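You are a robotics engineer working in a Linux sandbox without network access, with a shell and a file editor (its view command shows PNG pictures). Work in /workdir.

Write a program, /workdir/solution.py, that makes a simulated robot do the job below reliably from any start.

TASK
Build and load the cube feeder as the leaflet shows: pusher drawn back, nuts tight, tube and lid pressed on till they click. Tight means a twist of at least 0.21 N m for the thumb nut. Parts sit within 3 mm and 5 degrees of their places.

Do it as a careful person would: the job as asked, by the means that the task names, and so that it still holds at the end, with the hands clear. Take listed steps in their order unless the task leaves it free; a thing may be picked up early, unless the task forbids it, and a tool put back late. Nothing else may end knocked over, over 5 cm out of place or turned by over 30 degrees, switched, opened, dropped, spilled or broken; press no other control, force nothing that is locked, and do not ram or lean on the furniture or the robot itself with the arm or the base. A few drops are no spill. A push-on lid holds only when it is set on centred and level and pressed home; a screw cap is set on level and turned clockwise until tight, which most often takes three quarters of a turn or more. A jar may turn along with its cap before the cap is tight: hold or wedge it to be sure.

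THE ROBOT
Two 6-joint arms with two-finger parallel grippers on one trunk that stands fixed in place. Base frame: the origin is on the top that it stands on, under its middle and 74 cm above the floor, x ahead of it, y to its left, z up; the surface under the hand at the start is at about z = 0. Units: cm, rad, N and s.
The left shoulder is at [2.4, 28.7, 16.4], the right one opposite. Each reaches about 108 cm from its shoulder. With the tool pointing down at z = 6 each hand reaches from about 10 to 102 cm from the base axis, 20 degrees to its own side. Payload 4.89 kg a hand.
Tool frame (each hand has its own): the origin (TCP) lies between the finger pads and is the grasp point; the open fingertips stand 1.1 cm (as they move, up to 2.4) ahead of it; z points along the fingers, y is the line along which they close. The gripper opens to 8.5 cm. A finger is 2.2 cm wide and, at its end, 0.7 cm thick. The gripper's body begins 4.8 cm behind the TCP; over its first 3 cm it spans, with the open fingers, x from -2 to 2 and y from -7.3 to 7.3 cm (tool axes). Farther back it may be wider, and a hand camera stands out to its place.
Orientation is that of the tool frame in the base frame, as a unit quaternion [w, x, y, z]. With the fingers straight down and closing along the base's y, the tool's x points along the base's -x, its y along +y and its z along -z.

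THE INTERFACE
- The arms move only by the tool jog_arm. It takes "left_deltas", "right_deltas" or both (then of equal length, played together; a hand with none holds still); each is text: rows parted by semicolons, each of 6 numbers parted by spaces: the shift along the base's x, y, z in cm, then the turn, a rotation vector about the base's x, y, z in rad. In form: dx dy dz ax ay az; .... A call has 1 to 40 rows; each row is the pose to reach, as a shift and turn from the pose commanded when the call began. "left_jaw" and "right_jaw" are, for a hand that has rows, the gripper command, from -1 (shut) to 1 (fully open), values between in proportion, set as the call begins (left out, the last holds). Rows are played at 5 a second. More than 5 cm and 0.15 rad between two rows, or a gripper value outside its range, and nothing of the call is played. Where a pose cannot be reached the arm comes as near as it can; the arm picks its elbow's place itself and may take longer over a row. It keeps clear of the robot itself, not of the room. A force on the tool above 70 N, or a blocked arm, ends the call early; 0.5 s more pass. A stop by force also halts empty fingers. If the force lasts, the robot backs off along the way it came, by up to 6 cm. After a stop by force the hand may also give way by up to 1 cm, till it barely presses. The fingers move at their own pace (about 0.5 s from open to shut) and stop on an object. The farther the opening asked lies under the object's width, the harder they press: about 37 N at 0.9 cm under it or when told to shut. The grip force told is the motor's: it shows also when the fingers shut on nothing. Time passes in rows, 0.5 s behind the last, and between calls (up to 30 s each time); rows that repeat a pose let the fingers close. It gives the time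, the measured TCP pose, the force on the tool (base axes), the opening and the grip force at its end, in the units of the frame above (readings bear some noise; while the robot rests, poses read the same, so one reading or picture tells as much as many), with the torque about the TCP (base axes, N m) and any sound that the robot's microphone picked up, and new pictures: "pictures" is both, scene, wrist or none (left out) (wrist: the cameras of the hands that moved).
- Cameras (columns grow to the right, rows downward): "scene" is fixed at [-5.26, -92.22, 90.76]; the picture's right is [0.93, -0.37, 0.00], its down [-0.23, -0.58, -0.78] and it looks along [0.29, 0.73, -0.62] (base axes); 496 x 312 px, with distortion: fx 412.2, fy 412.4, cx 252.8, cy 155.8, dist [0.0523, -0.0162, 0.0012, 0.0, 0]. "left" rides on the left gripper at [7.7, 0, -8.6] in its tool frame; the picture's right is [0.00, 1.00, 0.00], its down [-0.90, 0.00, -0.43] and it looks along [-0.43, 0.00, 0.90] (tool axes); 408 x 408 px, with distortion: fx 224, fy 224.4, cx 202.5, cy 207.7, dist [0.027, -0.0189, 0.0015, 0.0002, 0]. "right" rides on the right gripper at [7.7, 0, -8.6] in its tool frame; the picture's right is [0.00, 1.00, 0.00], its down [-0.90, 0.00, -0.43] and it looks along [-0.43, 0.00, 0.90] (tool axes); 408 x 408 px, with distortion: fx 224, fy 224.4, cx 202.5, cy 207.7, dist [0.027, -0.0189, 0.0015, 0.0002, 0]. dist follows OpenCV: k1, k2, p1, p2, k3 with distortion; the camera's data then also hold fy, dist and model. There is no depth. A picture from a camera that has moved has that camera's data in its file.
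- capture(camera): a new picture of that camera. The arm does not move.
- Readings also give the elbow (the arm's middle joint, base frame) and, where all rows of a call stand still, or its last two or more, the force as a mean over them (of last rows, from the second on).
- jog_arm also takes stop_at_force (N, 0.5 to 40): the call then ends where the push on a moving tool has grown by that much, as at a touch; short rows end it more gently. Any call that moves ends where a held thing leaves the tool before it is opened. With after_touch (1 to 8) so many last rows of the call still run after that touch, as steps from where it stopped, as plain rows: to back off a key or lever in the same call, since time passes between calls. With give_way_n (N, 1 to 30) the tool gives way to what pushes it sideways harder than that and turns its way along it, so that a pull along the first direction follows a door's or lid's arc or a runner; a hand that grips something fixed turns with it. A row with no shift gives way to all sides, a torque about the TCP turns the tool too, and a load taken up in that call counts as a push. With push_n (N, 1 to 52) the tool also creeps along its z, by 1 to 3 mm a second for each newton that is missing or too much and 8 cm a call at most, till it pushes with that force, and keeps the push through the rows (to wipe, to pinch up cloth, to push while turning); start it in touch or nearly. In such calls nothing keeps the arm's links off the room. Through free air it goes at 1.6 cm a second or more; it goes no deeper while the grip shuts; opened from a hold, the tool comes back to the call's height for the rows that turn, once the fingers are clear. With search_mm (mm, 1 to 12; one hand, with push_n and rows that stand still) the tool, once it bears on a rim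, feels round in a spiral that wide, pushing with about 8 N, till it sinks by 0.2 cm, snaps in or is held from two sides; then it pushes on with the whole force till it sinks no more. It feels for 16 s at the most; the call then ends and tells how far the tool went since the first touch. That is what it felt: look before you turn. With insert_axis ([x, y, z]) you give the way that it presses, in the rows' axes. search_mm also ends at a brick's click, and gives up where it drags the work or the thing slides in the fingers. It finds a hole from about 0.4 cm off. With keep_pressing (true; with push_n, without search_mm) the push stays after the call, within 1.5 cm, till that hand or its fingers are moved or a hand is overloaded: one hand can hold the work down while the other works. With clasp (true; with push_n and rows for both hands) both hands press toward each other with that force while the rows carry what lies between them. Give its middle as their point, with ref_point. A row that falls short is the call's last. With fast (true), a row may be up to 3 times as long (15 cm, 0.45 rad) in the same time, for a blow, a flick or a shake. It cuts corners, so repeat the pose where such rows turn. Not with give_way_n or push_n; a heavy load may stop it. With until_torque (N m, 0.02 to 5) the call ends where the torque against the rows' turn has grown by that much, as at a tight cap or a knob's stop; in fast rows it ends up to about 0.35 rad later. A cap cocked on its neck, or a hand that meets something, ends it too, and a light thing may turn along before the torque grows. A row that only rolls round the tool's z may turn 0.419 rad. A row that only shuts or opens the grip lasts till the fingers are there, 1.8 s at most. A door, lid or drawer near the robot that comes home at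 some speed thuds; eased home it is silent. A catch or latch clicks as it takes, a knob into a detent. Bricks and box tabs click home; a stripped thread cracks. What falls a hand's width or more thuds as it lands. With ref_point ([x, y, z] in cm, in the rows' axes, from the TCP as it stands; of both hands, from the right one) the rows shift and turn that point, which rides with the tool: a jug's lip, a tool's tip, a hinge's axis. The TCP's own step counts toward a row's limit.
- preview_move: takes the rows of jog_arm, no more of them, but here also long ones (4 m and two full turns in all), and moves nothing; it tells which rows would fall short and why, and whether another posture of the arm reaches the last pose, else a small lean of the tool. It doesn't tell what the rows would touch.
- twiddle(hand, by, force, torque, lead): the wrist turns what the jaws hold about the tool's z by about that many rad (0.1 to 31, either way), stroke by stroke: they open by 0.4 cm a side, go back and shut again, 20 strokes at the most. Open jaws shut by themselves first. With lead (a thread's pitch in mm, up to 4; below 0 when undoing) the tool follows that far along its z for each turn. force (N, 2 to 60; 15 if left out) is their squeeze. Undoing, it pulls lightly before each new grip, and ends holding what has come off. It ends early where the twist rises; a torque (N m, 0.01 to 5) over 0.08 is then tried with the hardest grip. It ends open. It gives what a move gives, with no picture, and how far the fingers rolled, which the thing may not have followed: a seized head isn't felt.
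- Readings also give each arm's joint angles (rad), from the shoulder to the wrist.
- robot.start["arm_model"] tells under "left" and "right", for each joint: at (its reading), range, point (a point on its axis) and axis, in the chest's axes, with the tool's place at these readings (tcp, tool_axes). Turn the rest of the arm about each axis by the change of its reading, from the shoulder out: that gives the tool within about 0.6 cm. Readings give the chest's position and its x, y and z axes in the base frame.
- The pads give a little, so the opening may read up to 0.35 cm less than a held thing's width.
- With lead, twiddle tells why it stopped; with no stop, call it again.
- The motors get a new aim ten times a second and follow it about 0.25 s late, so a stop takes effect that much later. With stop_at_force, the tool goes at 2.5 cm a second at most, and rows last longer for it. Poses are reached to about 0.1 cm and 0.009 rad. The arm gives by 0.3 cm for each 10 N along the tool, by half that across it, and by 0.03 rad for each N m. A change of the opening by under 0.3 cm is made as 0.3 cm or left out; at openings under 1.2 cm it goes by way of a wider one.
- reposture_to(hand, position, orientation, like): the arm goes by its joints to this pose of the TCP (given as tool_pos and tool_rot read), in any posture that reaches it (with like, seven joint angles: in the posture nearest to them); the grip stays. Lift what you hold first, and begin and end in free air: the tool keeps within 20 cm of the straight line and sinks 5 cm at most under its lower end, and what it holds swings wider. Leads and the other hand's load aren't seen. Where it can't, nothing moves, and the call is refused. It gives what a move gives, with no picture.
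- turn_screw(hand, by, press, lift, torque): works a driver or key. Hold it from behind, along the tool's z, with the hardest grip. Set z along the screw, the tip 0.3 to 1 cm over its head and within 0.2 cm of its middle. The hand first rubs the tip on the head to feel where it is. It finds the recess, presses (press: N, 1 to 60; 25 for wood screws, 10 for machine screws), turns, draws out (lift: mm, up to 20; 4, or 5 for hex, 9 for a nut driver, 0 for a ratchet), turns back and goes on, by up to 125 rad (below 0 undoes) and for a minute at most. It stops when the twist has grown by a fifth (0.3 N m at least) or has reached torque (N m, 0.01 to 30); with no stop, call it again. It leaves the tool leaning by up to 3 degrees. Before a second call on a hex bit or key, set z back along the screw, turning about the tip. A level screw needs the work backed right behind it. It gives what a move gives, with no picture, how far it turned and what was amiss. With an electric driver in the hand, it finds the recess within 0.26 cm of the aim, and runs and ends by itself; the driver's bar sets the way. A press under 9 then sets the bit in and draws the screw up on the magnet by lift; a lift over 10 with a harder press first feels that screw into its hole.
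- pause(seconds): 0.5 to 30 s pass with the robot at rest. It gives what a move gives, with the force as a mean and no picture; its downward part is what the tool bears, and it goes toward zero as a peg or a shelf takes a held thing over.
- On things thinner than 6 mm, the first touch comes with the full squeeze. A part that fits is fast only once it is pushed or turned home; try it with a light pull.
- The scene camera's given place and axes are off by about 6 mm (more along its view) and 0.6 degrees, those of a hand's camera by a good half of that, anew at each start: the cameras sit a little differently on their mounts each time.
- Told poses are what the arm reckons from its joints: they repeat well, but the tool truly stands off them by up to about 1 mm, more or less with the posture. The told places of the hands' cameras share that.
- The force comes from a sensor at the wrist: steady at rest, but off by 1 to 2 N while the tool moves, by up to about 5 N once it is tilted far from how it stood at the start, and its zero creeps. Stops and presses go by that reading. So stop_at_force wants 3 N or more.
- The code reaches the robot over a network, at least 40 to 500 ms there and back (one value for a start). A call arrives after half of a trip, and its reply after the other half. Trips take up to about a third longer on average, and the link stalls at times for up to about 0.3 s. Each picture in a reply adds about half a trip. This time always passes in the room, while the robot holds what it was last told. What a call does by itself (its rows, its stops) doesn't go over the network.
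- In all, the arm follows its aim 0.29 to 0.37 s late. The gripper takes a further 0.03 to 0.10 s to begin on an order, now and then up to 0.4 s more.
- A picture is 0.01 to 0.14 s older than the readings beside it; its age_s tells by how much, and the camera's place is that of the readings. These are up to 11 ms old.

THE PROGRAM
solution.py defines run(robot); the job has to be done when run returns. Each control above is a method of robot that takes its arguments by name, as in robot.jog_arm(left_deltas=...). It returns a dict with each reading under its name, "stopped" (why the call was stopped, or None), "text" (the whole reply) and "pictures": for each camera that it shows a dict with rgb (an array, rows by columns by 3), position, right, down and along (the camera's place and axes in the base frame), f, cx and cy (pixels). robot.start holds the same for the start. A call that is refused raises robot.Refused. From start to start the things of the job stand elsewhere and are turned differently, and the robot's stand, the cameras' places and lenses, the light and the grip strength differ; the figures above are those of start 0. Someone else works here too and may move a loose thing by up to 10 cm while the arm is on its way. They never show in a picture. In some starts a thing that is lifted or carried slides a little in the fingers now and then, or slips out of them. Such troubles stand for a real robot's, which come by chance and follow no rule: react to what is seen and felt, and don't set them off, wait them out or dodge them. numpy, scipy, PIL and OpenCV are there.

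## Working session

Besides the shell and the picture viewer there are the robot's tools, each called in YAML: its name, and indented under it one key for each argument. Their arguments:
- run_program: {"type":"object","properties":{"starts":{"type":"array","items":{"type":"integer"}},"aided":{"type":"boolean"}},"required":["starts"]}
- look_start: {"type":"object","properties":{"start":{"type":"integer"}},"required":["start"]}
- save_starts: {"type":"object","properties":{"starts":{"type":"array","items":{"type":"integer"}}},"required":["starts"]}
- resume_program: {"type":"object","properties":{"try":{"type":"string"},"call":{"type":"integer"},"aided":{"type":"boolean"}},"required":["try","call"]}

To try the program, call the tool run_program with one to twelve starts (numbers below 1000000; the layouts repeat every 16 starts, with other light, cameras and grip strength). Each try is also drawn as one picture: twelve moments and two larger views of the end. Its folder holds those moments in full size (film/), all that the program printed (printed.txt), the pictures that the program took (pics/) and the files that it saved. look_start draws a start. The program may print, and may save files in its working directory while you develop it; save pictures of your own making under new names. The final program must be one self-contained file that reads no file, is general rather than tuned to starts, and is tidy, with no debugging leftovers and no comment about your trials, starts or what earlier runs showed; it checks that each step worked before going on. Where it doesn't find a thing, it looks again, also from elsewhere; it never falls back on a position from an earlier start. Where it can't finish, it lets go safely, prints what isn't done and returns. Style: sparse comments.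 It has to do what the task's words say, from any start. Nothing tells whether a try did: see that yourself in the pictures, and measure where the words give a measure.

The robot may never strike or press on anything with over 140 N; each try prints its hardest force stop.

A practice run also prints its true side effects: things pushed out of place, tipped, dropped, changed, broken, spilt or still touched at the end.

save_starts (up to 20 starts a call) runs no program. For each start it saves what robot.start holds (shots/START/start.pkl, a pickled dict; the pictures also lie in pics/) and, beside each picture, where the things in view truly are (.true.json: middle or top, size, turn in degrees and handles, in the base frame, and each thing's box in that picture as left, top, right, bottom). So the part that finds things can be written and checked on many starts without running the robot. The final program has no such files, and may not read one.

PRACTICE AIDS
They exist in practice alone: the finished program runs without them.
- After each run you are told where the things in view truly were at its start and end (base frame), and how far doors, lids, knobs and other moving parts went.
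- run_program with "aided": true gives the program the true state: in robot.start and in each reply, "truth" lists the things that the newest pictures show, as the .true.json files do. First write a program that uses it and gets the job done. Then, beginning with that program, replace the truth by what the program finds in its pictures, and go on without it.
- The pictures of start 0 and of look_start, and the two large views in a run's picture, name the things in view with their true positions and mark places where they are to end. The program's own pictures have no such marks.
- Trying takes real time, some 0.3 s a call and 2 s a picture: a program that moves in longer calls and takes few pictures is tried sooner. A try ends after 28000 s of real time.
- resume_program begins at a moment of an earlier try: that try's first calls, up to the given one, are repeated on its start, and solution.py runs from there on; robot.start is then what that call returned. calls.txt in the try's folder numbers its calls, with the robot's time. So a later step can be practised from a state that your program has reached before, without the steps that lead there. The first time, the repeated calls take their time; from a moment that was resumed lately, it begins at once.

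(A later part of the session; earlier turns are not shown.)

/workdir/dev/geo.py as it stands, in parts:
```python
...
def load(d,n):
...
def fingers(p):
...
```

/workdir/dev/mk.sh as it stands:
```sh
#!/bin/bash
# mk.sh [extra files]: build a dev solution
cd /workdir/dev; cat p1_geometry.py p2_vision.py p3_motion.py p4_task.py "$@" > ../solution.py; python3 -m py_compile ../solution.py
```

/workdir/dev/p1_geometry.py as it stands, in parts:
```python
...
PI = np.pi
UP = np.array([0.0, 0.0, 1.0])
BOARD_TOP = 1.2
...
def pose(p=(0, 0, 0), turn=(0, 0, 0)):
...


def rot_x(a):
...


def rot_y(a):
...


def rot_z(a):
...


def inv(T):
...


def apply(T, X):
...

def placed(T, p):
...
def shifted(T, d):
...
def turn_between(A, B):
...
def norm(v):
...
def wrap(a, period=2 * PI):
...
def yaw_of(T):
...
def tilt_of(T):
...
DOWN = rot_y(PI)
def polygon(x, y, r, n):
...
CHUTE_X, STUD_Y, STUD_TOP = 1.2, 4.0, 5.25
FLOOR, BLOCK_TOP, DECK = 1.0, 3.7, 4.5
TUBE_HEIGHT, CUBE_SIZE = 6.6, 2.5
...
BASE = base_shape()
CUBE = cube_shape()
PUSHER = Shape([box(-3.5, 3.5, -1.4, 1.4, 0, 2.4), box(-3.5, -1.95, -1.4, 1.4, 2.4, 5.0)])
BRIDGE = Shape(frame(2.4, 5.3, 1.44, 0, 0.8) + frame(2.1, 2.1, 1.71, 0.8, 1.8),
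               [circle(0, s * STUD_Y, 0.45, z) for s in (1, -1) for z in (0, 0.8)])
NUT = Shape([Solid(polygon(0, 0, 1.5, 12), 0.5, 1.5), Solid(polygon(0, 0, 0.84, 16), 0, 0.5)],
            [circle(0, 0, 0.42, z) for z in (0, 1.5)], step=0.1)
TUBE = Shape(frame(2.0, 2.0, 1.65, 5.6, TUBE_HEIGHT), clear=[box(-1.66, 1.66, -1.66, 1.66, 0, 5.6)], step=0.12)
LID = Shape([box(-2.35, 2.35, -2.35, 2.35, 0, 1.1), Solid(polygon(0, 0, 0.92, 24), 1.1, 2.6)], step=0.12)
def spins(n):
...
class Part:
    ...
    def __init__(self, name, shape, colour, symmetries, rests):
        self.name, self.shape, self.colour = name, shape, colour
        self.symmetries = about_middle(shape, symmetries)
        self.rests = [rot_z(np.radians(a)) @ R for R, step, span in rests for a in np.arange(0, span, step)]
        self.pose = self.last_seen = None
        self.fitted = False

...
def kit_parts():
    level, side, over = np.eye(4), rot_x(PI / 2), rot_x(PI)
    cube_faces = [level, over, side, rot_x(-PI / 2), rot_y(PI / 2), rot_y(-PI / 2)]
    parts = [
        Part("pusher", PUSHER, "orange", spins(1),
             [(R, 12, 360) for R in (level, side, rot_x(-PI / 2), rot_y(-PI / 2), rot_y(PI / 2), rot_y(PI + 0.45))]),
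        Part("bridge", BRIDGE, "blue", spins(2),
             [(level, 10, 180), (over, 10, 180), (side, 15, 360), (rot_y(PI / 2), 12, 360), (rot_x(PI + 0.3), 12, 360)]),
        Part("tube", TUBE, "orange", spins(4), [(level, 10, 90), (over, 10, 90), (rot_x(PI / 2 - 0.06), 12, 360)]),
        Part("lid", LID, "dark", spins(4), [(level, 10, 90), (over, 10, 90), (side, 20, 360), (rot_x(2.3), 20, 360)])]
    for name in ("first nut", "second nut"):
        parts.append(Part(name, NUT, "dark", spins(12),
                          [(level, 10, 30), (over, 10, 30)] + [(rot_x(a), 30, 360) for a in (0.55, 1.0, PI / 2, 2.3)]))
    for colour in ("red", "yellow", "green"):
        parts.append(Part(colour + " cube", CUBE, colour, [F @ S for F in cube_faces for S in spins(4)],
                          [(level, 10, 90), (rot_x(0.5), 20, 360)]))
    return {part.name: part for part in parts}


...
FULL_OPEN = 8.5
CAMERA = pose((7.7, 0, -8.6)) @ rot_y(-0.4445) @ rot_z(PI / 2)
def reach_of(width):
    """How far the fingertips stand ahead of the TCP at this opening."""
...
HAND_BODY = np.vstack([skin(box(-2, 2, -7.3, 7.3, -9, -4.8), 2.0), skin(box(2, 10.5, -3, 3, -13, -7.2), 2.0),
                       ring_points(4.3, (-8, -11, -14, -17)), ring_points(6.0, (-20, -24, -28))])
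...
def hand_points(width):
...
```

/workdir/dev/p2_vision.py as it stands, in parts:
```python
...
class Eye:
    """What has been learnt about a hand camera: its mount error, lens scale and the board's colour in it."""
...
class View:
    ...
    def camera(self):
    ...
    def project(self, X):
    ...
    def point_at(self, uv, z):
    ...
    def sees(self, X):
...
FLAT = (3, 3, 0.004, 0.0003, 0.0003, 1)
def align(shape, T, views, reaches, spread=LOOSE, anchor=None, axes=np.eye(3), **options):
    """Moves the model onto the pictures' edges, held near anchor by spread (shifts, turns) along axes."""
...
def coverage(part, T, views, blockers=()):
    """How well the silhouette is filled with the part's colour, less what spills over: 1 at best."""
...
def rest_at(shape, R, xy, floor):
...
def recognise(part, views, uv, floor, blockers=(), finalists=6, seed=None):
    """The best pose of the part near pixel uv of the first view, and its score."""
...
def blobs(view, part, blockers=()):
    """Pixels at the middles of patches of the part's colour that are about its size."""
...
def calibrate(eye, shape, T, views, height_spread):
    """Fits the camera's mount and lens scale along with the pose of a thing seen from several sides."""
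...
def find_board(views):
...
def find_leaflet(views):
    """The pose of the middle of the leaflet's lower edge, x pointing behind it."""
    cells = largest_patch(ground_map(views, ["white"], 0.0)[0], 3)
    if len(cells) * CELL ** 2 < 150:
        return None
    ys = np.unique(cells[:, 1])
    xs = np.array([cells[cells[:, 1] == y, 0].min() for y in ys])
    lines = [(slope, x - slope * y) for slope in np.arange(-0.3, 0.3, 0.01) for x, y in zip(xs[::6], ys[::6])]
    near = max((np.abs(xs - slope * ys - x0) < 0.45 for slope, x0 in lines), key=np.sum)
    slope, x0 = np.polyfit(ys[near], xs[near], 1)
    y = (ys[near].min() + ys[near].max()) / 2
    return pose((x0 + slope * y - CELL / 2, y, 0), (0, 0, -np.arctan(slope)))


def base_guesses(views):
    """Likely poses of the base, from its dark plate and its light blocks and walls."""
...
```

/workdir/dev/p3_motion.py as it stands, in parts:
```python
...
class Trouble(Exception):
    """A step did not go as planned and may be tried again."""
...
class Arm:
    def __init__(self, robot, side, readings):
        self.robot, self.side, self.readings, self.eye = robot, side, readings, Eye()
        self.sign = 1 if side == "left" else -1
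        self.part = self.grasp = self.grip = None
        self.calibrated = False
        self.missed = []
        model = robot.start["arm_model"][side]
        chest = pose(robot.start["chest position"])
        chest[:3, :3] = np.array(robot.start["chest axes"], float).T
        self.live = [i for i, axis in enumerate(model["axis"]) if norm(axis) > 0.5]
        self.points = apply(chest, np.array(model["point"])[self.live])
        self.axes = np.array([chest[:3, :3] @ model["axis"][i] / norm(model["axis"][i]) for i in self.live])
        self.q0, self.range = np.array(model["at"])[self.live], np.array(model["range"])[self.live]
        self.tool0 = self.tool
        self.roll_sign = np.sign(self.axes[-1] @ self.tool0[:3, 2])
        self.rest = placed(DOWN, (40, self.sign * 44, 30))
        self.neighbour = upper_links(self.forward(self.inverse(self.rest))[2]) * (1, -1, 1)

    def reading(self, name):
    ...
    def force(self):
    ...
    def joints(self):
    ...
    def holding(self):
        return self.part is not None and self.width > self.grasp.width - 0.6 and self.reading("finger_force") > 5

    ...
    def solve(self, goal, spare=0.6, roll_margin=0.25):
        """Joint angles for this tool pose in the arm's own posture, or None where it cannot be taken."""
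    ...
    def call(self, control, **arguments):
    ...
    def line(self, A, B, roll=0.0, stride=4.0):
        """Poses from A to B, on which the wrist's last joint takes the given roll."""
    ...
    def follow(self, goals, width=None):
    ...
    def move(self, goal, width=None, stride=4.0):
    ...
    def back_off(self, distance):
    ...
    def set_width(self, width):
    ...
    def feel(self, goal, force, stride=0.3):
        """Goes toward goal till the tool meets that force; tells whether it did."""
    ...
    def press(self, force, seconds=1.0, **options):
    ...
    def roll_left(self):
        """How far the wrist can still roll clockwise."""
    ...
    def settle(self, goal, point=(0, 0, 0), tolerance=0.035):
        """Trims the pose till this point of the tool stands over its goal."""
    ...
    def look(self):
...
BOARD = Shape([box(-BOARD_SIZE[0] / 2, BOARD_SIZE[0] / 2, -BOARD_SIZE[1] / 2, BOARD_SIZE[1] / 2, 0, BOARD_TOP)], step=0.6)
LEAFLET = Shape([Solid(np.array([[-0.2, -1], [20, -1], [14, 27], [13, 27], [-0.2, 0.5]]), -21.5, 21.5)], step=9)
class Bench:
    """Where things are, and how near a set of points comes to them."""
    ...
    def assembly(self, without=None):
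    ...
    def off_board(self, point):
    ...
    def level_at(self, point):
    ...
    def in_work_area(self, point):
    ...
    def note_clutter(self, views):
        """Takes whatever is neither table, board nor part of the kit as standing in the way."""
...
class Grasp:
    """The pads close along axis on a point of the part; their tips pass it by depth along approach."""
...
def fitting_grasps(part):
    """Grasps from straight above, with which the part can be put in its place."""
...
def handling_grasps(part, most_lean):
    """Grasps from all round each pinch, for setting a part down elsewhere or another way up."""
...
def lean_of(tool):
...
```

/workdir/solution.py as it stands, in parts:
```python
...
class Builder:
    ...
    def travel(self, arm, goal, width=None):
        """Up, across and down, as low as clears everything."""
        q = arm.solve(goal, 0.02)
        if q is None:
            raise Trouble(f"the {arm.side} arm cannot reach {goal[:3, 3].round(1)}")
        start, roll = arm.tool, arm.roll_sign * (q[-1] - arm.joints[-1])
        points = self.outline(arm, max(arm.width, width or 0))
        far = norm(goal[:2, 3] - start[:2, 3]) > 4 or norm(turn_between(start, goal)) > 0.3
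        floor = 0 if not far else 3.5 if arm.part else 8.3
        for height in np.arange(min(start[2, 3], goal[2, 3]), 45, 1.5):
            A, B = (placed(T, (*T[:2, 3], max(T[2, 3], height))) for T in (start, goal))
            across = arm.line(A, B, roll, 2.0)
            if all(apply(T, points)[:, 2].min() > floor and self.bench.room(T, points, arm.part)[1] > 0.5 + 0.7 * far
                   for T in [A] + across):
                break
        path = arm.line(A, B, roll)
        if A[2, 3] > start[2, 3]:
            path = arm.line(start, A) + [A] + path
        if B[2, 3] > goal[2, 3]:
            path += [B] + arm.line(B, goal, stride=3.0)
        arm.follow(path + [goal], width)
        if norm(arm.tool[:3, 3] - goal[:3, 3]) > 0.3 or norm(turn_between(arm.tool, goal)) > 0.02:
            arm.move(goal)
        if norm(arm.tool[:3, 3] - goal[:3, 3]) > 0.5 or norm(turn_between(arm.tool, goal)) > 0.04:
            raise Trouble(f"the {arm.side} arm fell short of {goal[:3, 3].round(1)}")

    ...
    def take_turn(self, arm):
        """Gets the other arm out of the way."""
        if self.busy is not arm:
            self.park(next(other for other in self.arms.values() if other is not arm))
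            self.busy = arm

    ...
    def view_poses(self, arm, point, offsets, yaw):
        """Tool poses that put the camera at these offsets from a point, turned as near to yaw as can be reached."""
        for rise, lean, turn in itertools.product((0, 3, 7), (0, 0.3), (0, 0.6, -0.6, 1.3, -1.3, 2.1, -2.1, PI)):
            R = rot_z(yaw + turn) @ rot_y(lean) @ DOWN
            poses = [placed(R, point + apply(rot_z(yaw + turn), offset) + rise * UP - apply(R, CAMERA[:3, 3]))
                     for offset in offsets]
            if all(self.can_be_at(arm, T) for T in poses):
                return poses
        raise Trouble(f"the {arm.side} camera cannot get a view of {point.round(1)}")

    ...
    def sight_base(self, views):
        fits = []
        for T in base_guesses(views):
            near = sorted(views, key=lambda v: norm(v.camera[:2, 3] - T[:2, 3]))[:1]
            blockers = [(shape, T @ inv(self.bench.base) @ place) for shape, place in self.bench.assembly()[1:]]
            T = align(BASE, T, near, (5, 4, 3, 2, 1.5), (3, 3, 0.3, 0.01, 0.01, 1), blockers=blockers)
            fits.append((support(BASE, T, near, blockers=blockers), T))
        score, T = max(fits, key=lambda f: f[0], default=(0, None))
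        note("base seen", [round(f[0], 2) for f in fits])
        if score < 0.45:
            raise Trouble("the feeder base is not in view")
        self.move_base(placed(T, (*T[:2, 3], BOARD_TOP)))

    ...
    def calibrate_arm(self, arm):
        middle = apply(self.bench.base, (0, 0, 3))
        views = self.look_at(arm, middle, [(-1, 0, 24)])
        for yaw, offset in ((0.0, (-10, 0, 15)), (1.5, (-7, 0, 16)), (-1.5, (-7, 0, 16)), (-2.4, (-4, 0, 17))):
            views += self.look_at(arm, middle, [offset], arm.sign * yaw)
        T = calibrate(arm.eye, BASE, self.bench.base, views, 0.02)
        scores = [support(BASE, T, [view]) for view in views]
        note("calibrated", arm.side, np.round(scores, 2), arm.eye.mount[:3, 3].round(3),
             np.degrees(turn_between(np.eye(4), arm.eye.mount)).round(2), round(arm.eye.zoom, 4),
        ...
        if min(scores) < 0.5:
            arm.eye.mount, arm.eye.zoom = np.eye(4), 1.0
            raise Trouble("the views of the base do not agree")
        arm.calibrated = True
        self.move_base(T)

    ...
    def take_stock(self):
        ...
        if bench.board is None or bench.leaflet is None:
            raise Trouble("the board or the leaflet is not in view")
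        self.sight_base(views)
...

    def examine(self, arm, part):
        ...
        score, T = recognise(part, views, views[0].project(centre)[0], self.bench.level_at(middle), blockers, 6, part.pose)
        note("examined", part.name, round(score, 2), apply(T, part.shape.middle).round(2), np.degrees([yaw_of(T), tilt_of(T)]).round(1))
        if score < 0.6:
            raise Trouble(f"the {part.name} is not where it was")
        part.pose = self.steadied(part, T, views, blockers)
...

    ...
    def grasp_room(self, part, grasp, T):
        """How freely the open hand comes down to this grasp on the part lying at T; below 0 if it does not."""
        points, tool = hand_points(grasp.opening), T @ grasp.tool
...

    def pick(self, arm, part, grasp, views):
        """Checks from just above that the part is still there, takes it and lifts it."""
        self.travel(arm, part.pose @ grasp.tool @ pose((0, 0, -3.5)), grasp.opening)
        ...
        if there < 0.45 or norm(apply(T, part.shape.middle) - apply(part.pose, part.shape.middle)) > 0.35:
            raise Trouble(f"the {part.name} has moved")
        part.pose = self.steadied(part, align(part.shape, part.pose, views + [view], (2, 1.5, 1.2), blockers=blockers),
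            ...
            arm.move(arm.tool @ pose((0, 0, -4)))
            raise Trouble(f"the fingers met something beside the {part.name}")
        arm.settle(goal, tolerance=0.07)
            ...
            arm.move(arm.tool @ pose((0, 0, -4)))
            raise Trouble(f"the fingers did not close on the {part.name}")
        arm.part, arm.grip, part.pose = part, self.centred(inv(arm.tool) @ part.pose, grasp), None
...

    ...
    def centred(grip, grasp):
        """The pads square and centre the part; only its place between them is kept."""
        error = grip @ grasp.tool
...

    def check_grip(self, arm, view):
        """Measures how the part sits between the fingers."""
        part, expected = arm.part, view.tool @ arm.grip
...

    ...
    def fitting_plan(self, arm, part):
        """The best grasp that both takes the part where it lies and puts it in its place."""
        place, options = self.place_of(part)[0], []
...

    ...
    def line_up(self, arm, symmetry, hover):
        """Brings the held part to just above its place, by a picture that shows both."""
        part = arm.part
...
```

View /workdir/m.png

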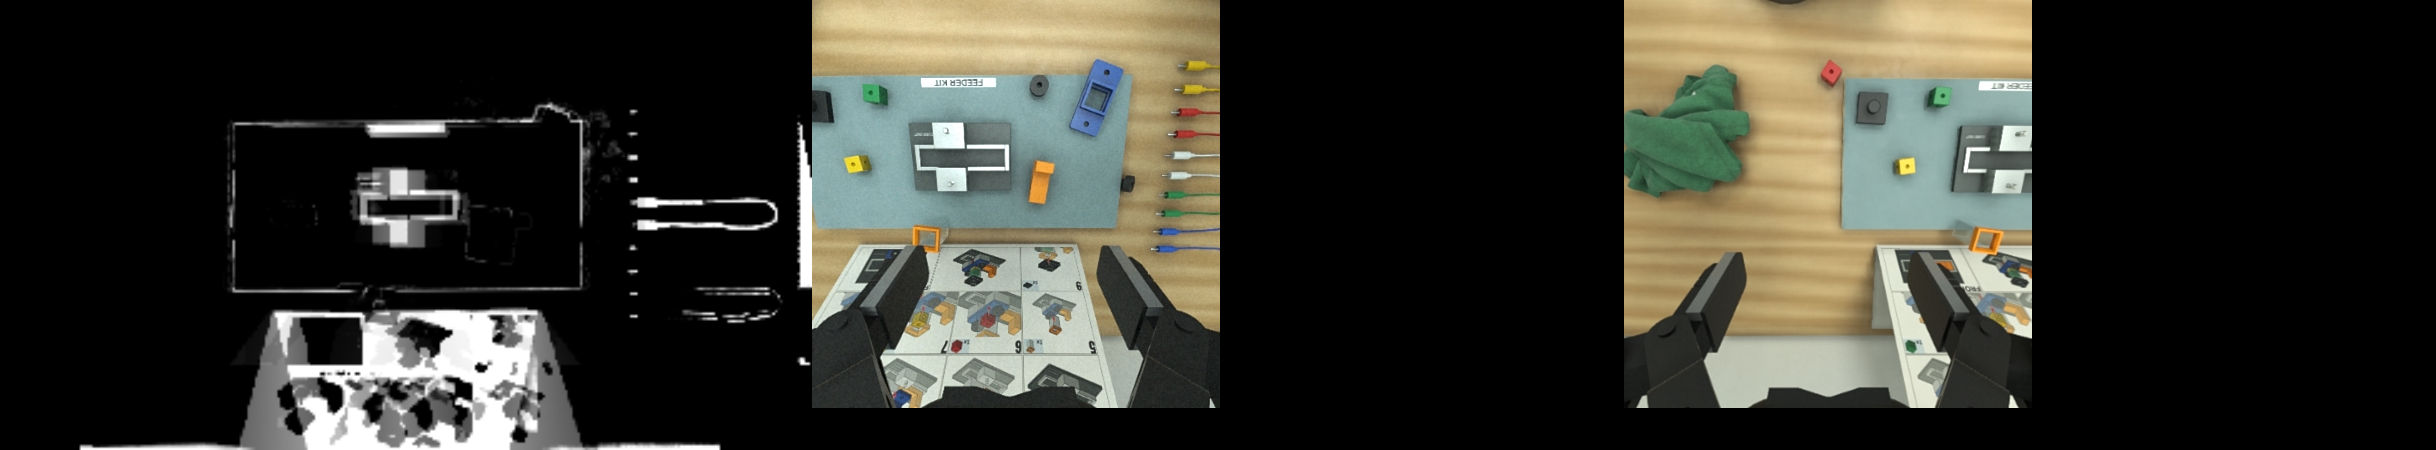

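```bash
cd /workdir/dev && python3 - <<'E'
s=open('p2_vision.py').read()
s=s.replace('''    y = (ys[near].min() + ys[near].max()) / 2
''','''    low = cells[cells[:, 0] - slope * cells[:, 1] - x0 < 11, 1]
    y = (low.min() + low.max()) / 2
''')
open('p2_vision.py','w').write(s)
E
cat > p4_task.py <<'E'


# ---------------------------------------------------------------- the job

ORDER = ("pusher", "bridge", "first nut", "second nut", "tube", "red cube", "yellow cube", "green cube", "lid")
PUSHER_BACK, PUSHER_ENTRY = -3.87, 0.55
PITCH, NUT_TORQUE = 0.125, 0.32
LID_DEPTH = 0.7
HELD = (0.005, 0.05, 0.5, 0.003, 0.01, 0.005)


def note(*words):
    print(*words)


class Hands:
    """Moves the arms about without touching anything."""

    def __init__(self, robot):
        readings = dict(robot.start)
        self.arms = {side: Arm(robot, side, readings) for side in ("left", "right")}
        self.bench = Bench()
        self.parts = self.bench.parts
        self.busy = None

    def outline(self, arm, width):
        points = hand_points(round(width, 1))
        return points if arm.part is None else np.vstack([points, apply(arm.grip, arm.part.shape.points[::3])])

    def route(self, arm, start, goal, roll, width):
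        """Poses from start to goal that climb over whatever lies between. A load is carried low."""
        points = self.outline(arm, max(arm.width, width or 0))
        far = norm(goal[:2, 3] - start[:2, 3]) > 4 or norm(turn_between(start, goal)) > 0.3
        floor = 0 if not far else 2.7 if arm.part else 7.5
        level = placed(goal, (*goal[:2, 3], start[2, 3]))
        poses = [start] + arm.line(start, level, roll, 3.0)
        ends = np.array([start[2, 3], goal[2, 3]])
        lows = np.full(len(poses), ends.min()) if arm.part else np.linspace(*ends, len(poses))
        heights = []
        for T, z in zip(poses, lows):
            z = max(z, floor - (points @ T[2, :3]).min())
            while z < 40 and self.bench.room(placed(T, (*T[:2, 3], z)), points, arm.part)[1] < 0.5 + 0.7 * far:
                z += 0.7
            heights.append(z)
        heights[0], heights[-1] = max(heights[0], ends[0]), max(heights[-1], ends[1])
        apart = np.abs(np.subtract.outer(range(len(poses)), range(len(poses))))
        heights = (np.array(heights) - 3.0 * np.maximum(apart - 1, 0)).max(1)
        poses = [placed(T, (*T[:2, 3], z)) for T, z in zip(poses, heights)]
        up = arm.line(start, poses[0]) if heights[0] > ends[0] + 0.1 else []
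        down = poses[-1:] + arm.line(poses[-1], goal, stride=2.5) if heights[-1] > ends[1] + 0.1 else []
        return up + poses[0 if up else 1:] + down

    def travel(self, arm, goal, width=None):
        q = arm.solve(goal, 0, 0.05)
        if q is None:
            raise Trouble(f"the {arm.side} arm cannot reach {goal[:3, 3].round(1)}")
        start, roll = arm.tool, arm.roll_sign * (q[-1] - arm.joints[-1])
        path = self.route(arm, start, goal, roll, width)
        if any(arm.solve(T, -0.5, 0.03) is None for T in path[1:-1:2]):
            path = self.detour(arm, goal, width) or path
        arm.follow(path + [goal], width)
        if norm(arm.tool[:3, 3] - goal[:3, 3]) > 0.3 or norm(turn_between(arm.tool, goal)) > 0.02:
            arm.move(goal)
        if norm(arm.tool[:3, 3] - goal[:3, 3]) > 0.5 or norm(turn_between(arm.tool, goal)) > 0.04:
            arm.missed.append(goal)
            raise Trouble(f"the {arm.side} arm fell short of {goal[:3, 3].round(1)}")

    def detour(self, arm, goal, width):
        """A way round, farther out from the arm's foot, with the turning done out there."""
        points = self.outline(arm, max(arm.width, width or 0))
        for distance in (8, 15):
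            stops = [arm.tool, arm.tool, goal, goal]
            for k in (1, 2):
                out = stops[k][:2, 3] - arm.points[0][:2]
                push = np.clip(25 + distance - norm(out), 0, distance)
                stops[k] = shifted(stops[k], (*(out / norm(out) * push), 2))
                while stops[k][2, 3] < 40 and min(self.bench.room(stops[k], points, arm.part)) < 1.5:
                    stops[k] = shifted(stops[k], UP)
            angles = [arm.joints] + [arm.solve(T, 0, 0.05) for T in stops[1:]]
            if all(q is not None for q in angles):
                path = sum((self.route(arm, A, B, arm.roll_sign * (b[-1] - a[-1]), width)
                            for A, B, a, b in zip(stops, stops[1:], angles, angles[1:])), [])
                if all(arm.solve(T, -0.5, 0.03) is not None for T in path[1:-1:2]):
                    note("detour", distance)
                    return path
        note("no detour")
        return None

    def take_turn(self, arm):
        """Gets the other arm out of the way."""
        if self.busy is not arm:
            other = next(other for other in self.arms.values() if other is not arm)
            self.travel(other, other.rest)
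            self.busy = arm

    def leaning(self, arm, point, lean):
        """A turn that leans the hand's top away from the arm's foot."""
        out = np.r_[point[:2] - arm.points[0][:2], 0]
        return pose(turn=lean * np.cross(UP, out / norm(out)))

    def view_poses(self, arm, point, offsets, yaw):
        """Tool poses that put the camera at these offsets from a point, turned as near to yaw as can be reached."""
        points = self.outline(arm, arm.width if arm.part else FULL_OPEN)
        for rise, lean, turn in itertools.product((0, 4, 9), (0, 0.3, 0.55), (0, 0.6, -0.6, 1.3, -1.3, 2.1, -2.1, PI)):
            R = self.leaning(arm, point, lean) @ rot_z(yaw + turn)
            poses = [placed(R @ DOWN, point + apply(R, offset + rise * UP) - apply(R @ DOWN, CAMERA[:3, 3]))
                     for offset in offsets]
            if all(min(self.bench.room(T, points, arm.part)) > 1.0 and arm.solve(T) is not None for T in poses):
                return poses
        raise Trouble(f"the {arm.side} camera cannot get a view of {point.round(1)}")

    def look_at(self, arm, point, offsets, yaw=0.0):
        self.take_turn(arm)
        views = []
        for T in self.view_poses(arm, np.asarray(point, float), np.array(offsets, float), yaw):
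            self.travel(arm, T, None if arm.part else FULL_OPEN)
            views.append(arm.look())
        return views

    def arms_near(self, point, bias=0.0):
        sides = ("left", "right") if point[1] > self.bench.base[1, 3] / 2 + bias else ("right", "left")
        return [self.arms[side] for side in sides]


class Finder(Hands):
    """Keeps track of where things are."""

    def survey(self, x=36.0, height=42.0):
        R, views = rot_y(0.21) @ DOWN, []
        for side, ys in (("left", (24, 4)), ("right", (-36, -16))):
            arm = self.arms[side]
            if arm.tool[2, 3] < 29:
                self.travel(arm, placed(DOWN, (max(arm.tool[0, 3], 38), arm.tool[1, 3], 31)))
            self.take_turn(arm)
            for y in ys:
                self.travel(arm, placed(R, (x, y, height) - apply(R, CAMERA[:3, 3])), FULL_OPEN)
                views.append(arm.look())
        return views

    def sight_base(self, views):
        fits = []
        for T in base_guesses(views):
            near = sorted(views, key=lambda v: norm(v.camera[:2, 3] - T[:2, 3]))[:1]
            blockers = [(shape, T @ inv(self.bench.base) @ place) for shape, place in self.bench.assembly()[1:]]
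            T = align(BASE, T, near, (5, 4, 3, 2, 1.5), (3, 3, 0.3, 0.01, 0.01, 1), blockers=blockers)
            fits.append((support(BASE, T, near, blockers=blockers), T))
        score, T = max(fits, key=lambda f: f[0], default=(0, None))
        note("base seen", [round(f[0], 2) for f in fits])
        if score < 0.5:
            raise Trouble("the feeder base is not in view")
        self.move_base(placed(T, (*T[:2, 3], BOARD_TOP)))

    def move_base(self, T):
        for part in self.parts.values():
            if part.fitted:
                part.pose = T @ inv(self.bench.base) @ part.pose
        self.bench.base = T

    def track_base(self, views, held=(), spread=FLAT):
        """Updates the base's pose; tells whether it is still about where it was."""
        blockers = self.bench.assembly()[1:] + list(held)
        T = align(BASE, self.bench.base, views, (6, 4, 3, 2, 1.5, 1.2), spread, blockers=blockers)
        score = support(BASE, T, views, blockers=blockers)
        note("base", round(score, 2), (T[:3, 3] - self.bench.base[:3, 3]).round(3), round(np.degrees(wrap(yaw_of(T) - yaw_of(self.bench.base))), 2))
        if score > 0.5:
            self.move_base(T)
        return score > 0.5

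    def find_base(self, arm):
        views = self.look_at(arm, self.bench.base[:3, 3], [(-2, 0, 32)])
        self.sight_base(views)
        views = self.look_at(arm, self.bench.base[:3, 3], [(-1, 4, 28), (-8, -4, 28)])
        if not self.track_base(views, spread=(3, 3, 0.02, 0.01, 0.01, 1)):
            raise Trouble("the feeder base cannot be made out")

    def calibrate_arm(self, arm):
        middle = apply(self.bench.base, (0, 0, 3))
        views = self.look_at(arm, middle, [(-1, 0, 24)])
        for yaw, offset in ((0.0, (-10, 0, 15)), (1.5, (-7, 0, 16)), (-1.5, (-7, 0, 16)), (-2.4, (-4, 0, 17))):
            views += self.look_at(arm, middle, [offset], arm.sign * yaw)
        T = calibrate(arm.eye, BASE, self.bench.base, views, 0.02)
        scores = [support(BASE, T, [view]) for view in views]
        note("calibrated", arm.side, np.round(scores, 2), arm.eye.mount[:3, 3].round(3),
             np.degrees(turn_between(np.eye(4), arm.eye.mount)).round(2), round(arm.eye.zoom, 4),
             T[:3, 3].round(2), np.degrees(turn_between(np.eye(4), T)).round(2))
        if min(scores) < 0.5:
            arm.eye.mount, arm.eye.zoom = np.eye(4), 1.0
            raise Trouble("the views of the base do not agree")
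        arm.calibrated = True
        self.move_base(T)

    def take_stock(self):
        bench = self.bench
        views = self.survey()
        bench.board, bench.leaflet = find_board(views), find_leaflet(views)
        if bench.board is None or bench.leaflet is None:
            raise Trouble("the board or the leaflet is not in view")
        self.sight_base(views)
        for side in ("right", "left"):
            if not self.arms[side].calibrated:
                self.calibrate_arm(self.arms[side])
        bench.board = align(BOARD, find_board(views), views, (4, 3, 2, 1.5), FLAT)
        bench.leaflet = find_leaflet(views)
        note("board", bench.board[:2, 3].round(2), np.degrees(yaw_of(bench.board)).round(1), "leaflet", bench.leaflet[:2, 3].round(1))
        for part in self.parts.values():
            part.pose = None
        for part in self.parts.values():
            self.sight(part, views, 0.55)
        bench.note_clutter(views)

    def blockers_for(self, part):
        """What may hide the part or pass for it."""
        return [(shape, T) for shape, T in self.bench.things(part) if shape is not LEAFLET]

    def sight(self, part, views, least, near=None):
        """Takes the best match wherever the part's colour shows in the work area, if it is good enough."""
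        blockers = self.blockers_for(part)
        shown = [b for b in blockers if part.colour == "dark" or b[0] is not BASE]
        spots = [(view, uv, view.point_at(uv, 2.5)) for view in views for uv in blobs(view, part, shown)]
        spots.sort(key=lambda s: norm(s[2] - s[0].camera[:3, 3]))
        done, found = [], []
        for view, uv, point in spots:
            wanted = self.bench.in_work_area(view.point_at(uv, 2 * part.shape.middle[2]))
            if not wanted or any(norm(point - p) < 1.5 for p in done) or (near is not None and norm(point - near) > 16):
                continue
            done.append(point)
            others = sorted((v for v in views if v is not view and v.sees(point)[0]),
                            key=lambda v: norm(v.camera[:3, 3] - point))
            score, T = recognise(part, [view] + others[:1], uv, self.bench.level_at(point), shown, 3)
            middle = apply(T, part.shape.middle)
            if self.bench.in_work_area(middle) and self.bench.gap(middle[None], part)[0] > 0:
                found.append((score - 0.1 * sum(norm(middle - p) < 2 for p in part.false_alarms), T))
        found.sort(key=lambda f: -f[0])
        note("sighted", part.name, [(round(float(s), 2), apply(T, part.shape.middle).round(1).tolist(), round(np.degrees(tilt_of(T)))) for s, T in found[:2]])
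        if found and found[0][0] > least:
            part.pose = found[0][1]
        return part.pose is not None

    def search(self, part):
        """Looks round where the part was last seen, then over the whole bench from several heights."""
        if part.last_seen is not None:
            spot = np.r_[part.last_seen[:2], BOARD_TOP]
            views = self.look_at(self.arms_near(spot)[0], spot, [(-2, 5, 30), (-6, -5, 30)])
            if self.sight(part, views, 0.62, spot):
                return
        for x, height in ((36.0, 42.0), (28.0, 38.0), (42.0, 46.0)):
            if self.sight(part, self.survey(x, height), 0.55):
                return
        raise Trouble(f"the {part.name} is nowhere to be seen")

    def lose(self, part, where=None):
        part.last_seen = part.middle if where is None else where
        part.pose, part.fitted = None, False

    def examine(self, arm, part):
        """Measures a loose part from close by, and makes sure of what lies round it."""
        middle = part.middle
        top = apply(part.pose, part.shape.corners)[:, 2].max()
        views = self.look_at(arm, (*middle[:2], top), [(-1, 4.5, 15), (-8, -4.5, 15)])
        blockers = [b for b in self.blockers_for(part) if part.colour == "dark" or b[0] is not BASE]
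        centre = apply(part.pose, np.vstack([s.corners for s in part.shape.solids]).mean(0))
        floor = max(self.bench.level_at(middle), apply(part.pose, part.shape.corners)[:, 2].min() - 0.3)
        score, T = recognise(part, views, views[0].project(centre)[0], floor, blockers, 6, part.pose)
        note("examined", part.name, arm.side, round(score, 2), apply(T, part.shape.middle).round(2), np.degrees([yaw_of(T), tilt_of(T)]).round(1))
        if score < 0.62:
            part.false_alarms.append(middle)
            self.lose(part)
            self.sight(part, views, 0.68)
            raise Trouble(f"the {part.name} is not where it was")
        part.pose = self.steadied(part, T, views, blockers)
        self.check_neighbours(part, views)
        return views

    def check_neighbours(self, part, views):
        others = [p for p in self.parts.values() if p is not part and not p.fitted]
        for other in sorted(others, key=lambda p: p.pose is not None):
            known = other.pose
            if known is not None and all(view.sees(apply(known, other.shape.corners)).all() for view in views[:1]):
                if coverage(other, known, views[:1], self.blockers_for(other)) > 0.15:
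                    continue
                note("missing", other.name)
                self.lose(other)
                known = None
            if known is None or norm(other.middle - part.middle) < 20:
                other.pose = None
                if not self.sight_quietly(other, views, part.middle, known):
                    other.pose = known

    def sight_quietly(self, other, views, near, known):
        return False

    def steadied(self, part, T, views, blockers=()):
        """A part that is nearly level lies quite level, and as high as what it lies on."""
        if tilt_of(T) > 0.07:
            return T
        level = self.bench.level_at(T[:3, 3])
        grounded = abs(T[2, 3] - level) < 0.25
        T = placed(rot_z(yaw_of(T)), (*T[:2, 3], level if grounded else T[2, 3]))
        return align(part.shape, T, views, (2, 1.5, 1.2), (3, 3, 0.006 if grounded else 0.3, 1e-4, 1e-4, 1), blockers=blockers)

    def track(self, part, views, held=(), spread=(1, 1, 0.01, 0.003, 0.003, 0.2)):
        blockers = self.bench.assembly(part) + list(held)
        T = align(part.shape, part.pose, views, (3, 2, 1.5, 1.2), spread, blockers=blockers)
        score = support(part.shape, T, views, blockers=blockers)
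        rel = inv(self.bench.base) @ T
        note("tracked", part.name, round(score, 2), (T[:3, 3] - part.pose[:3, 3]).round(3), rel[:3, 3].round(2), np.degrees([yaw_of(rel), tilt_of(rel)]).round(1))
        part.pose = T
        return score


class Handler(Finder):
    """Picks parts up and sets them down."""

    def grasp_room(self, part, grasp, T):
        """How freely the open hand comes down to this grasp on the part lying at T; below 0 if it does not."""
        points, tool = hand_points(grasp.opening), T @ grasp.tool
        drop = reach_of(grasp.width) - reach_of(grasp.opening)
        least = 1.0
        for z in (drop, -1.5, -3.5):
            ground, things = self.bench.room(tool @ pose((0, 0, z)), points, part)
            least = min(least, 3 * (ground - 0.12), things - 0.2)
            if least < 0:
                break
        return least

    @staticmethod
    def reachable(arm, tool):
        return all(arm.solve(tool @ pose((0, 0, z))) is not None for z in (0, -4))

    def pick(self, arm, part, grasp, views):
        """Checks from just above that the part is still there, takes it and lifts it."""
        self.travel(arm, part.pose @ grasp.tool @ pose((0, 0, -3.5)), grasp.opening)
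        view = arm.look()
        T = align(part.shape, part.pose, [view], (4, 3, 2), (1, 1, 0.01, 0.01, 0.01, 0.3), held=True)
        there, moved = support(part.shape, T, [view], held=True), norm(apply(T, part.shape.middle) - part.middle)
        note("above", part.name, round(there, 2), (T[:3, 3] - part.pose[:3, 3]).round(2), "lean", round(np.degrees(lean_of(arm.tool))), "depth", grasp.depth, "w", grasp.width)
        if there < 0.4 or moved > 0.35:
            raise Trouble(f"the {part.name} has moved")
        blockers = [b for b in self.blockers_for(part) if part.colour == "dark" or b[0] is not BASE]
        T = align(part.shape, part.pose, views + [view], (2, 1.5, 1.2), blockers=blockers)
        part.pose = self.steadied(part, T, views + [view], blockers)
        goal = part.pose @ grasp.tool
        if arm.feel(goal, 6, 0.5) and norm(arm.tool[:3, 3] - goal[:3, 3]) > 0.3:
            raise Trouble(f"the fingers met something beside the {part.name}")
        arm.settle(goal, tolerance=0.07)
        arm.set_width(grasp.width + 0.25)
        arm.set_width(0)
        note("gripped", part.name, arm.width, arm.reading("finger_force"), arm.force)
        if not grasp.width - 0.45 < arm.width < grasp.width + 0.3:
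            arm.set_width(max(grasp.opening, arm.width + 0.8))
            raise Trouble(f"the fingers did not close on the {part.name}")
        arm.part, arm.grasp, arm.grip = part, grasp, self.centred(inv(arm.tool) @ part.pose, grasp)
        part.pose = None
        arm.move(shifted(arm.tool, 2.5 * UP), stride=1.0)

    @staticmethod
    def centred(grip, grasp):
        """The pads square and centre the part; only its place between them is kept."""
        error = grip @ grasp.tool
        return pose((error[0, 3], 0, error[2, 3]), (0, turn_between(np.eye(4), error)[1], 0)) @ inv(grasp.tool)

    def check_grip(self, arm, view):
        """Measures how the part sits between the fingers."""
        part, expected = arm.part, view.tool @ arm.grip
        options = dict(axes=view.tool[:3, :3], anchor=expected, held=True)
        for spread in ((0.5, 0.05, 0.5, 0.003, 0.2, 0.005), HELD):
            T = align(part.shape, expected, [view], (6, 4, 3, 2, 1.5, 1.2), spread, **options)
            score = support(part.shape, T, [view], held=True)
            slide = view.tool[:3, :3].T @ (apply(T, part.shape.middle) - apply(expected, part.shape.middle))
            turn = view.tool[:3, :3].T @ turn_between(expected, T)
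            note("in hand", part.name, round(score, 2), slide.round(3), np.degrees(turn).round(2))
        arm.grip = inv(view.tool) @ T

    def release(self, arm, rise=4.0):
        part = arm.part
        part.pose, arm.part = arm.tool @ arm.grip, None
        arm.set_width(arm.grasp.opening)
        arm.back_off(rise)

    def free_spots(self, arm, part, near):
        """Empty places on the board that are easy to reach, best first."""
        grid = np.array([(x, y, BOARD_TOP) for x in np.arange(-9, 9.1, 1.5) for y in np.arange(-24, 24.1, 1.5)])
        need = np.hypot(*np.ptp(part.shape.corners, axis=0)[:2]) / 2 if part.shape is not TUBE else 3.5
        scored = []
        for point in apply(self.bench.board, grid):
            if self.bench.off_board(point) < -need - 0.5 and norm(point[:2] - arm.points[0][:2]) > 31:
                around = [point + np.r_[xy, z] for xy in polygon(0, 0, need, 8) for z in (0.6, 2)]
                gap = self.bench.gap(np.array(around + [point + UP]), part).min()
                wide = self.bench.gap(point + np.c_[polygon(0, 0, need + 3, 12), np.full(12, 2.0)], part).min()
                if gap > 1.0:
                    scored.append((gap + wide - 0.12 * norm(point - near), point))
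        spots = []
        for _, point in sorted(scored, key=lambda s: -s[0]):
            if all(norm(point - other) > 5 for other in spots):
                spots.append(point)
        return spots[:5]

    def landing(self, arm, part, grasp, R, spots, tool):
        """A pose on a free spot, lying as R, to which this grasp can bring the part."""
        yaws = sorted(spins(12), key=lambda S: norm(turn_between(tool, S @ R @ grasp.tool)))
        for spot, S in itertools.product(spots, yaws):
            T = rest_at(part.shape, S @ R, spot, BOARD_TOP)
            if self.grasp_room(part, grasp, T) > 0 and self.reachable(arm, T @ grasp.tool):
                return T
        return None

    def moving_plan(self, arm, part):
        """A grasp, and a place where it leaves the part upright or at least nearer to it."""
        upright = [S for S in part.symmetries if part.shape is CUBE] or [np.eye(4)]
        sides = [] if tilt_of(part.pose) < 2 else [rot_x(PI / 2), rot_x(-PI / 2), rot_y(PI / 2), rot_y(-PI / 2)]
        spots, options = self.free_spots(arm, part, part.middle), []
        for grasp in handling_grasps(part, 1.25):
            lean = lean_of(part.pose @ grasp.tool)
            for extra, R in [(0, max(upright, key=lambda S: tilt_of(S @ grasp.tool)))] + [(3, R) for R in sides]:
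                end_lean = lean_of(R @ grasp.tool)
                if end_lean < 1.25:
                    options.append((extra + lean ** 2 + end_lean ** 2 - 0.6 * min(grasp.depth, 0.8) - 0.4 * grasp.play, grasp, R))
        tried = 0
        for cost, grasp, R in sorted(options, key=lambda o: o[0]):
            tool = part.pose @ grasp.tool
            low = apply(rest_at(part.shape, R, (0, 0), 0) @ grasp.tool, hand_points(grasp.opening))[:, 2].min()
            if low > 0.2 and self.grasp_room(part, grasp, part.pose) > 0 and self.reachable(arm, tool):
                T = self.landing(arm, part, grasp, R, spots, tool)
                tried += 1
                if T is not None:
                    return grasp, T
                if tried > 6:
                    break
        return None

    def set_down(self, arm, T):
        goal = T @ inv(arm.grip)
        self.travel(arm, shifted(goal, 1.5 * UP))
        arm.feel(shifted(goal, -0.4 * UP), 3.5, 0.25)
        note("set down", arm.part.name, (arm.tool[:3, 3] - goal[:3, 3]).round(2))
        self.release(arm)

    def put_aside(self, arm):
        part = arm.part
        R = arm.tool @ arm.grip
        R = placed(R if tilt_of(R) > 0.5 else rot_z(yaw_of(R)), np.zeros(3))
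        T = self.landing(arm, part, arm.grasp, R, self.free_spots(arm, part, arm.tool[:3, 3]), arm.tool)
        if T is None:
            raise Trouble(f"there is no room to put the {part.name} down")
        self.set_down(arm, T)


class Builder(Handler):
    """Puts each part in its place."""

    def place_of(self, part):
        """Where the part is to be brought, and how far above that it first comes near other parts."""
        parts, chute = self.parts, self.bench.base @ pose((CHUTE_X, 0, 0))
        if part.shape is PUSHER:
            return self.bench.base @ pose((PUSHER_BACK + PUSHER_ENTRY, 0, FLOOR)), BLOCK_TOP - FLOOR
        if part.shape is BRIDGE:
            return chute @ pose((0, 0, BLOCK_TOP)), STUD_TOP - BLOCK_TOP
        if part.shape is NUT:
            return chute @ pose((0, STUD_Y if part.name == "first nut" else -STUD_Y, DECK)), STUD_TOP - DECK
        if part.shape is TUBE:
            return parts["bridge"].pose @ pose((0, 0, DECK - BLOCK_TOP)), 1.0
        depth = 1.3 if part.shape is CUBE else LID_DEPTH
        return parts["tube"].pose @ pose((0, 0, TUBE_HEIGHT - depth)), depth

    def fitting_plan(self, arm, part):
        """The best grasp that both takes the part where it lies and puts it in its place."""
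        if tilt_of(part.pose) > 0.07:
            return None
        place, options = self.place_of(part)[0], []
        for grasp in fitting_grasps(part):
            tool = part.pose @ grasp.tool
            room = self.grasp_room(part, grasp, part.pose)
            if room > 0:
                options.append((room + 0.6 * grasp.play + 0.15 * np.cos(yaw_of(tool @ DOWN)), grasp, tool))
        for _, grasp, tool in sorted(options, key=lambda o: -o[0]):
            if not self.reachable(arm, tool):
                continue
            ends = []
            for S in (S for S in part.symmetries if S[2, 2] > 0.9):
                end = place @ S @ grasp.tool
                q = arm.solve(end)
                if q is not None and self.bench.gap(apply(shifted(end, UP), HAND_BODY), part).min() > 1:
                    ends.append((arm.roll_sign * q[-1] if part.shape is NUT else abs(yaw_of(end @ DOWN)), S, end))
            if part.shape is NUT and len(ends) < 10:
                return None
            if ends:
                return grasp, min(ends, key=lambda e: e[0])[1]
        return None

    def fetch(self, part):
        """Takes the part up as it is to be fitted, after setting it straight if need be."""
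        for _ in range(4):
            if part.pose is None:
                self.search(part)
            arms = self.arms_near(part.middle, -6 if part.shape in (PUSHER, BRIDGE, NUT) else 6)
            arm = next((a for a in arms if self.fitting_plan(a, part)), None)
            arm = arm or next((a for a in arms if self.moving_plan(a, part)), arms[0])
            views = self.examine(arm, part)
            plan = self.fitting_plan(arm, part)
            if plan:
                self.pick(arm, part, plan[0], views)
                return arm, plan[1]
            plan = self.moving_plan(arm, part)
            if plan:
                self.pick(arm, part, plan[0], views)
                self.set_down(arm, plan[1])
        raise Trouble(f"the {part.name} lies where it cannot be taken")

    def line_up(self, arm, symmetry):
        """Brings the held part to just above its place, by a picture that shows both."""
        part = arm.part
        for _ in range(2):
            place, entry = self.place_of(part)
            self.travel(arm, shifted(place @ symmetry, (entry + 1.2) * UP) @ inv(arm.grip))
            view = arm.look()
            self.check_grip(arm, view)
            held = [(part.shape, view.tool @ arm.grip)]
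            if self.track_base([view], held):
                break
            self.find_base(arm)
        else:
            raise Trouble("the feeder base is not where it was")
        if part.shape in (TUBE, CUBE, LID):
            self.track(self.parts["bridge" if part.shape is TUBE else "tube"], [view], held)
        place, entry = self.place_of(part)
        goal = place @ symmetry @ inv(arm.grip)
        arm.settle(goal @ pose((0, 0, -entry - 0.45)), arm.grip[:3, 3])
        return goal, entry

    @staticmethod
    def height_over(arm, goal):
        return -apply(inv(goal), arm.tool[:3, 3])[2]

    def slide_in(self, arm, goal, force, slack):
        """Lowers the held part into its place, feeling for the way in if it catches."""
        arm.feel(goal @ pose((0, 0, 0.3)), 4, 0.25)
        note("lowered", (arm.tool[:3, 3] - goal[:3, 3]).round(2), arm.force)
        if self.height_over(arm, goal) > slack:
            arm.press(force, 1.2)
            note("pressed", (arm.tool[:3, 3] - goal[:3, 3]).round(2), arm.force)
        if self.height_over(arm, goal) > slack:
            reply = arm.press(force, 0.6, search_mm=3)
            note("searched", (arm.tool[:3, 3] - goal[:3, 3]).round(2), arm.force)
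        if self.height_over(arm, goal) > slack:
            raise Trouble(f"the {arm.part.name} did not go in")

    def seat_pusher(self, arm, goal):
        self.slide_in(arm, goal, 6, 0.25)
        arm.move(shifted(arm.tool, 0.07 * UP - PUSHER_ENTRY * self.bench.base[:3, 0]), stride=0.3)
        self.release(arm)

    def seat_bridge(self, arm, goal):
        self.slide_in(arm, goal, 9, 0.25)
        self.release(arm)

    def seat_nut(self, arm, goal):
        part = arm.part
        self.slide_in(arm, goal @ pose((0, 0, -0.65)), 5, 0.25)
        first = self.height_over(arm, goal)
        turned = arm.roll_left()
        arm.roll(turned, push_n=3)
        note("started", round(first, 2), round(self.height_over(arm, goal), 2), round(turned, 2), arm.force)
        part.pose, part.fitted, arm.part = self.place_of(part)[0], True, None
        axis = arm.tool[:3, 3] + 0.015 * arm.force * (1, 1, 0)
        stroke, lowest = 11 * PI / 6, goal[2, 3] + 0.45
        for k in range(4):
            arm.roll(-stroke, width=4.0)
            axis[2] = max(axis[2] - PITCH * stroke / (2 * PI), lowest + 0.12)
            stopped = arm.roll(stroke, axis - arm.tool[:3, 3], PITCH * stroke / (2 * PI), 2.5, until_torque=0.15)["stopped"]
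            note("stroke", (arm.tool[:3, 3] - goal[:3, 3]).round(2), arm.joints[-1].round(2), arm.force, arm.reading("ft_torque"), arm.reading("finger_force"))
            if stopped:
                break
        arm.roll(-min(stroke - arm.roll_left(), 4.0), width=4.0)
        arm.move(placed(arm.tool, (*axis[:2], lowest + 0.05)))
        for _ in range(2):
            stopped = arm.call("twiddle", hand=arm.side, by=20, force=15, torque=NUT_TORQUE, lead=10 * PITCH)["stopped"]
            note("twiddled", (arm.tool[:3, 3] - goal[:3, 3]).round(2))
            if stopped:
                break
        arm.back_off(4)

    def snap_in(self, arm, goal):
        self.slide_in(arm, goal, 28, 0.25)
        arm.press(28, 1.6)
        note("pressed home", (arm.tool[:3, 3] - goal[:3, 3]).round(2), arm.force)
        arm.back_off(0.02 * max(arm.force[2], 0))
        self.release(arm)

    def drop_cube(self, arm, goal):
        part = arm.part
        if arm.feel(goal, 4, 0.25) and self.height_over(arm, goal) > 0.4:
            self.slide_in(arm, goal, 6, 0.4)
        note("cube in", (arm.tool[:3, 3] - goal[:3, 3]).round(2), arm.force)
        self.release(arm)
        below = sum(p.fitted for p in self.parts.values() if p.shape is CUBE)
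        part.pose = self.bench.base @ pose((CHUTE_X, 0, FLOOR + below * CUBE_SIZE))

    def fit(self, part):
        arm, symmetry = self.fetch(part)
        goal, entry = self.line_up(arm, symmetry)
        self.checkpoint(part, goal)
        {PUSHER: self.seat_pusher, BRIDGE: self.seat_bridge, NUT: self.seat_nut,
         TUBE: self.snap_in, CUBE: self.drop_cube, LID: self.snap_in}[part.shape](arm, goal)
        part.fitted = True
        if part.shape is CUBE:
            views = self.look_at(arm, apply(self.parts["tube"].pose, (0, 0, TUBE_HEIGHT)), [(0, 0, 14)])
        else:
            views = [arm.look()]
        self.track_base(views)
        self.track(part, views)
        self.checkpoint(part, None)

    def checkpoint(self, part, goal):
        pass

    def recover(self):
        """Gets the hand free and empty after a step went wrong."""
        arm = self.busy
        if arm is None:
            return
        if arm.part is not None:
            arm.set_width(0)
            if not arm.holding:
                self.lose(arm.part, arm.tool[:3, 3])
                arm.part = None
        if arm.tool[2, 3] < 25:
            arm.back_off(4)
        if arm.part is not None:
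            self.put_aside(arm)

    def attempt(self, step, *arguments, tries=7):
        for _ in range(tries):
            try:
                self.recover() if _ else None
                return step(*arguments)
            except Trouble as trouble:
                note("TROUBLE", trouble)
                last = trouble
        raise last

    def build(self):
        self.attempt(self.take_stock, tries=3)
        for name in ORDER:
            self.attempt(self.fit, self.parts[name])
        self.travel(self.busy, self.busy.rest)
E
sed -i 's/        self.fitted = False$/        self.fitted = False\n        self.false_alarms = []/' p1_geometry.py
cat > dbg.py <<'E'


# ==== dev hooks
import pickle as _pk, time as _time
_LOG=[]
_old_look=Arm.look
def _look(self):
    v=_old_look(self); _LOG.append(v); v.n=len(_LOG)-1
    _pk.dump((self.side,self.readings['pictures'][self.side],v.tool,v.width,self.eye.mount,self.eye.zoom,self.eye.tint),open('v%03d.pkl'%v.n,'wb'))
    return v
Arm.look=_look
_NC=[0]; _T=[0]
_old_call=Arm.call
def _call(self,control,**a):
    r=_old_call(self,control,**a); _NC[0]+=1; _T[0]=r.get('time',_T[0])
    extra={k:v for k,v in r.items() if not k.startswith(('left_','right_','chest','left ','right ','stopped')) and k not in('text','pictures','truth','time','taken')}
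    st=r.get('stopped') or ''
    if 'changed by as much as was asked' in st: st=''
    if st or extra: note('   >',control,st[:160],extra or '',self.tool[:3,3].round(2),self.force)
    return r
Arm.call=_call
def note(*w): print('[c%d v%d %ds]'%(_NC[0],len(_LOG)-1,_T[0]),*w,flush=True)
_old_support=support
def support(shape,T,views,**o):
    s=_old_support(shape,T,views,**o)
    if len(views)<=2 and views[0].camera[2,3]<38 and shape in _SH:
        with open('fits.pkl','ab') as f: _pk.dump((_SH[shape],T,[v.n for v in views],s),f)
    return s
_SH={BASE:'BASE',CUBE:'CUBE',PUSHER:'PUSHER',BRIDGE:'BRIDGE',NUT:'NUT',TUBE:'TUBE',LID:'LID'}
def _enc(k,v): return v.name if isinstance(v,Part) else v.__dict__ if k in('eye','grasp') and v is not None else v
def save_state(b,name,extra=None):
    st=dict(bench={k:getattr(b.bench,k) for k in('board','leaflet','base','clutter')},parts={n:{k:v for k,v in p.__dict__.items() if k not in('shape','rests','symmetries')} for n,p in b.parts.items()},
      arms={s:{k:_enc(k,v) for k,v in a.__dict__.items() if k not in('robot','readings')} for s,a in b.arms.items()},busy=b.busy.side,extra=extra)
    _pk.dump(st,open('c%d.state'%_NC[0],'wb'))
def load_state(robot,path):
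    st=_pk.load(open(path,'rb')); b=Builder.__new__(Builder); b.bench=Bench(); b.parts=b.bench.parts; b.bench.__dict__.update(st['bench']); b.arms={}; rd=dict(robot.start)
    for n,d in st['parts'].items(): b.parts[n].__dict__.update(d)
    for s,d in st['arms'].items():
        a=Arm.__new__(Arm); a.__dict__.update(d); a.robot,a.readings=robot,rd; a.eye=Eye(); a.eye.__dict__.update(d['eye']); a.part=b.parts.get(d['part']); b.arms[s]=a
        if d['grasp']: a.grasp=Grasp.__new__(Grasp); a.grasp.__dict__.update(d['grasp'])
    b.busy=b.arms[st['busy']]; b.extra=st['extra']; return b
def _wrap(cls,name):
    old=getattr(cls,name)
    def f(self,*a,**k):
        if self.busy is not None and self.bench.base is not None: save_state(self,name,[x for x in a if isinstance(x,np.ndarray)])
        return old(self,*a,**k)
    setattr(cls,name,f)
for _n in('fit','seat_nut','snap_in','drop_cube','seat_bridge','seat_pusher','recover','line_up'): _wrap(Builder,_n)
E
cat > x1.py <<'E'
def run(robot):
    try: Builder(robot).build()
    except Trouble as t: note('GAVE UP',t)
E
./mk.sh dbg.py x1.py && python3 -c "
import sys; sys.path.insert(0,'/workdir'); import solution"
```

```text
(no output)
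```

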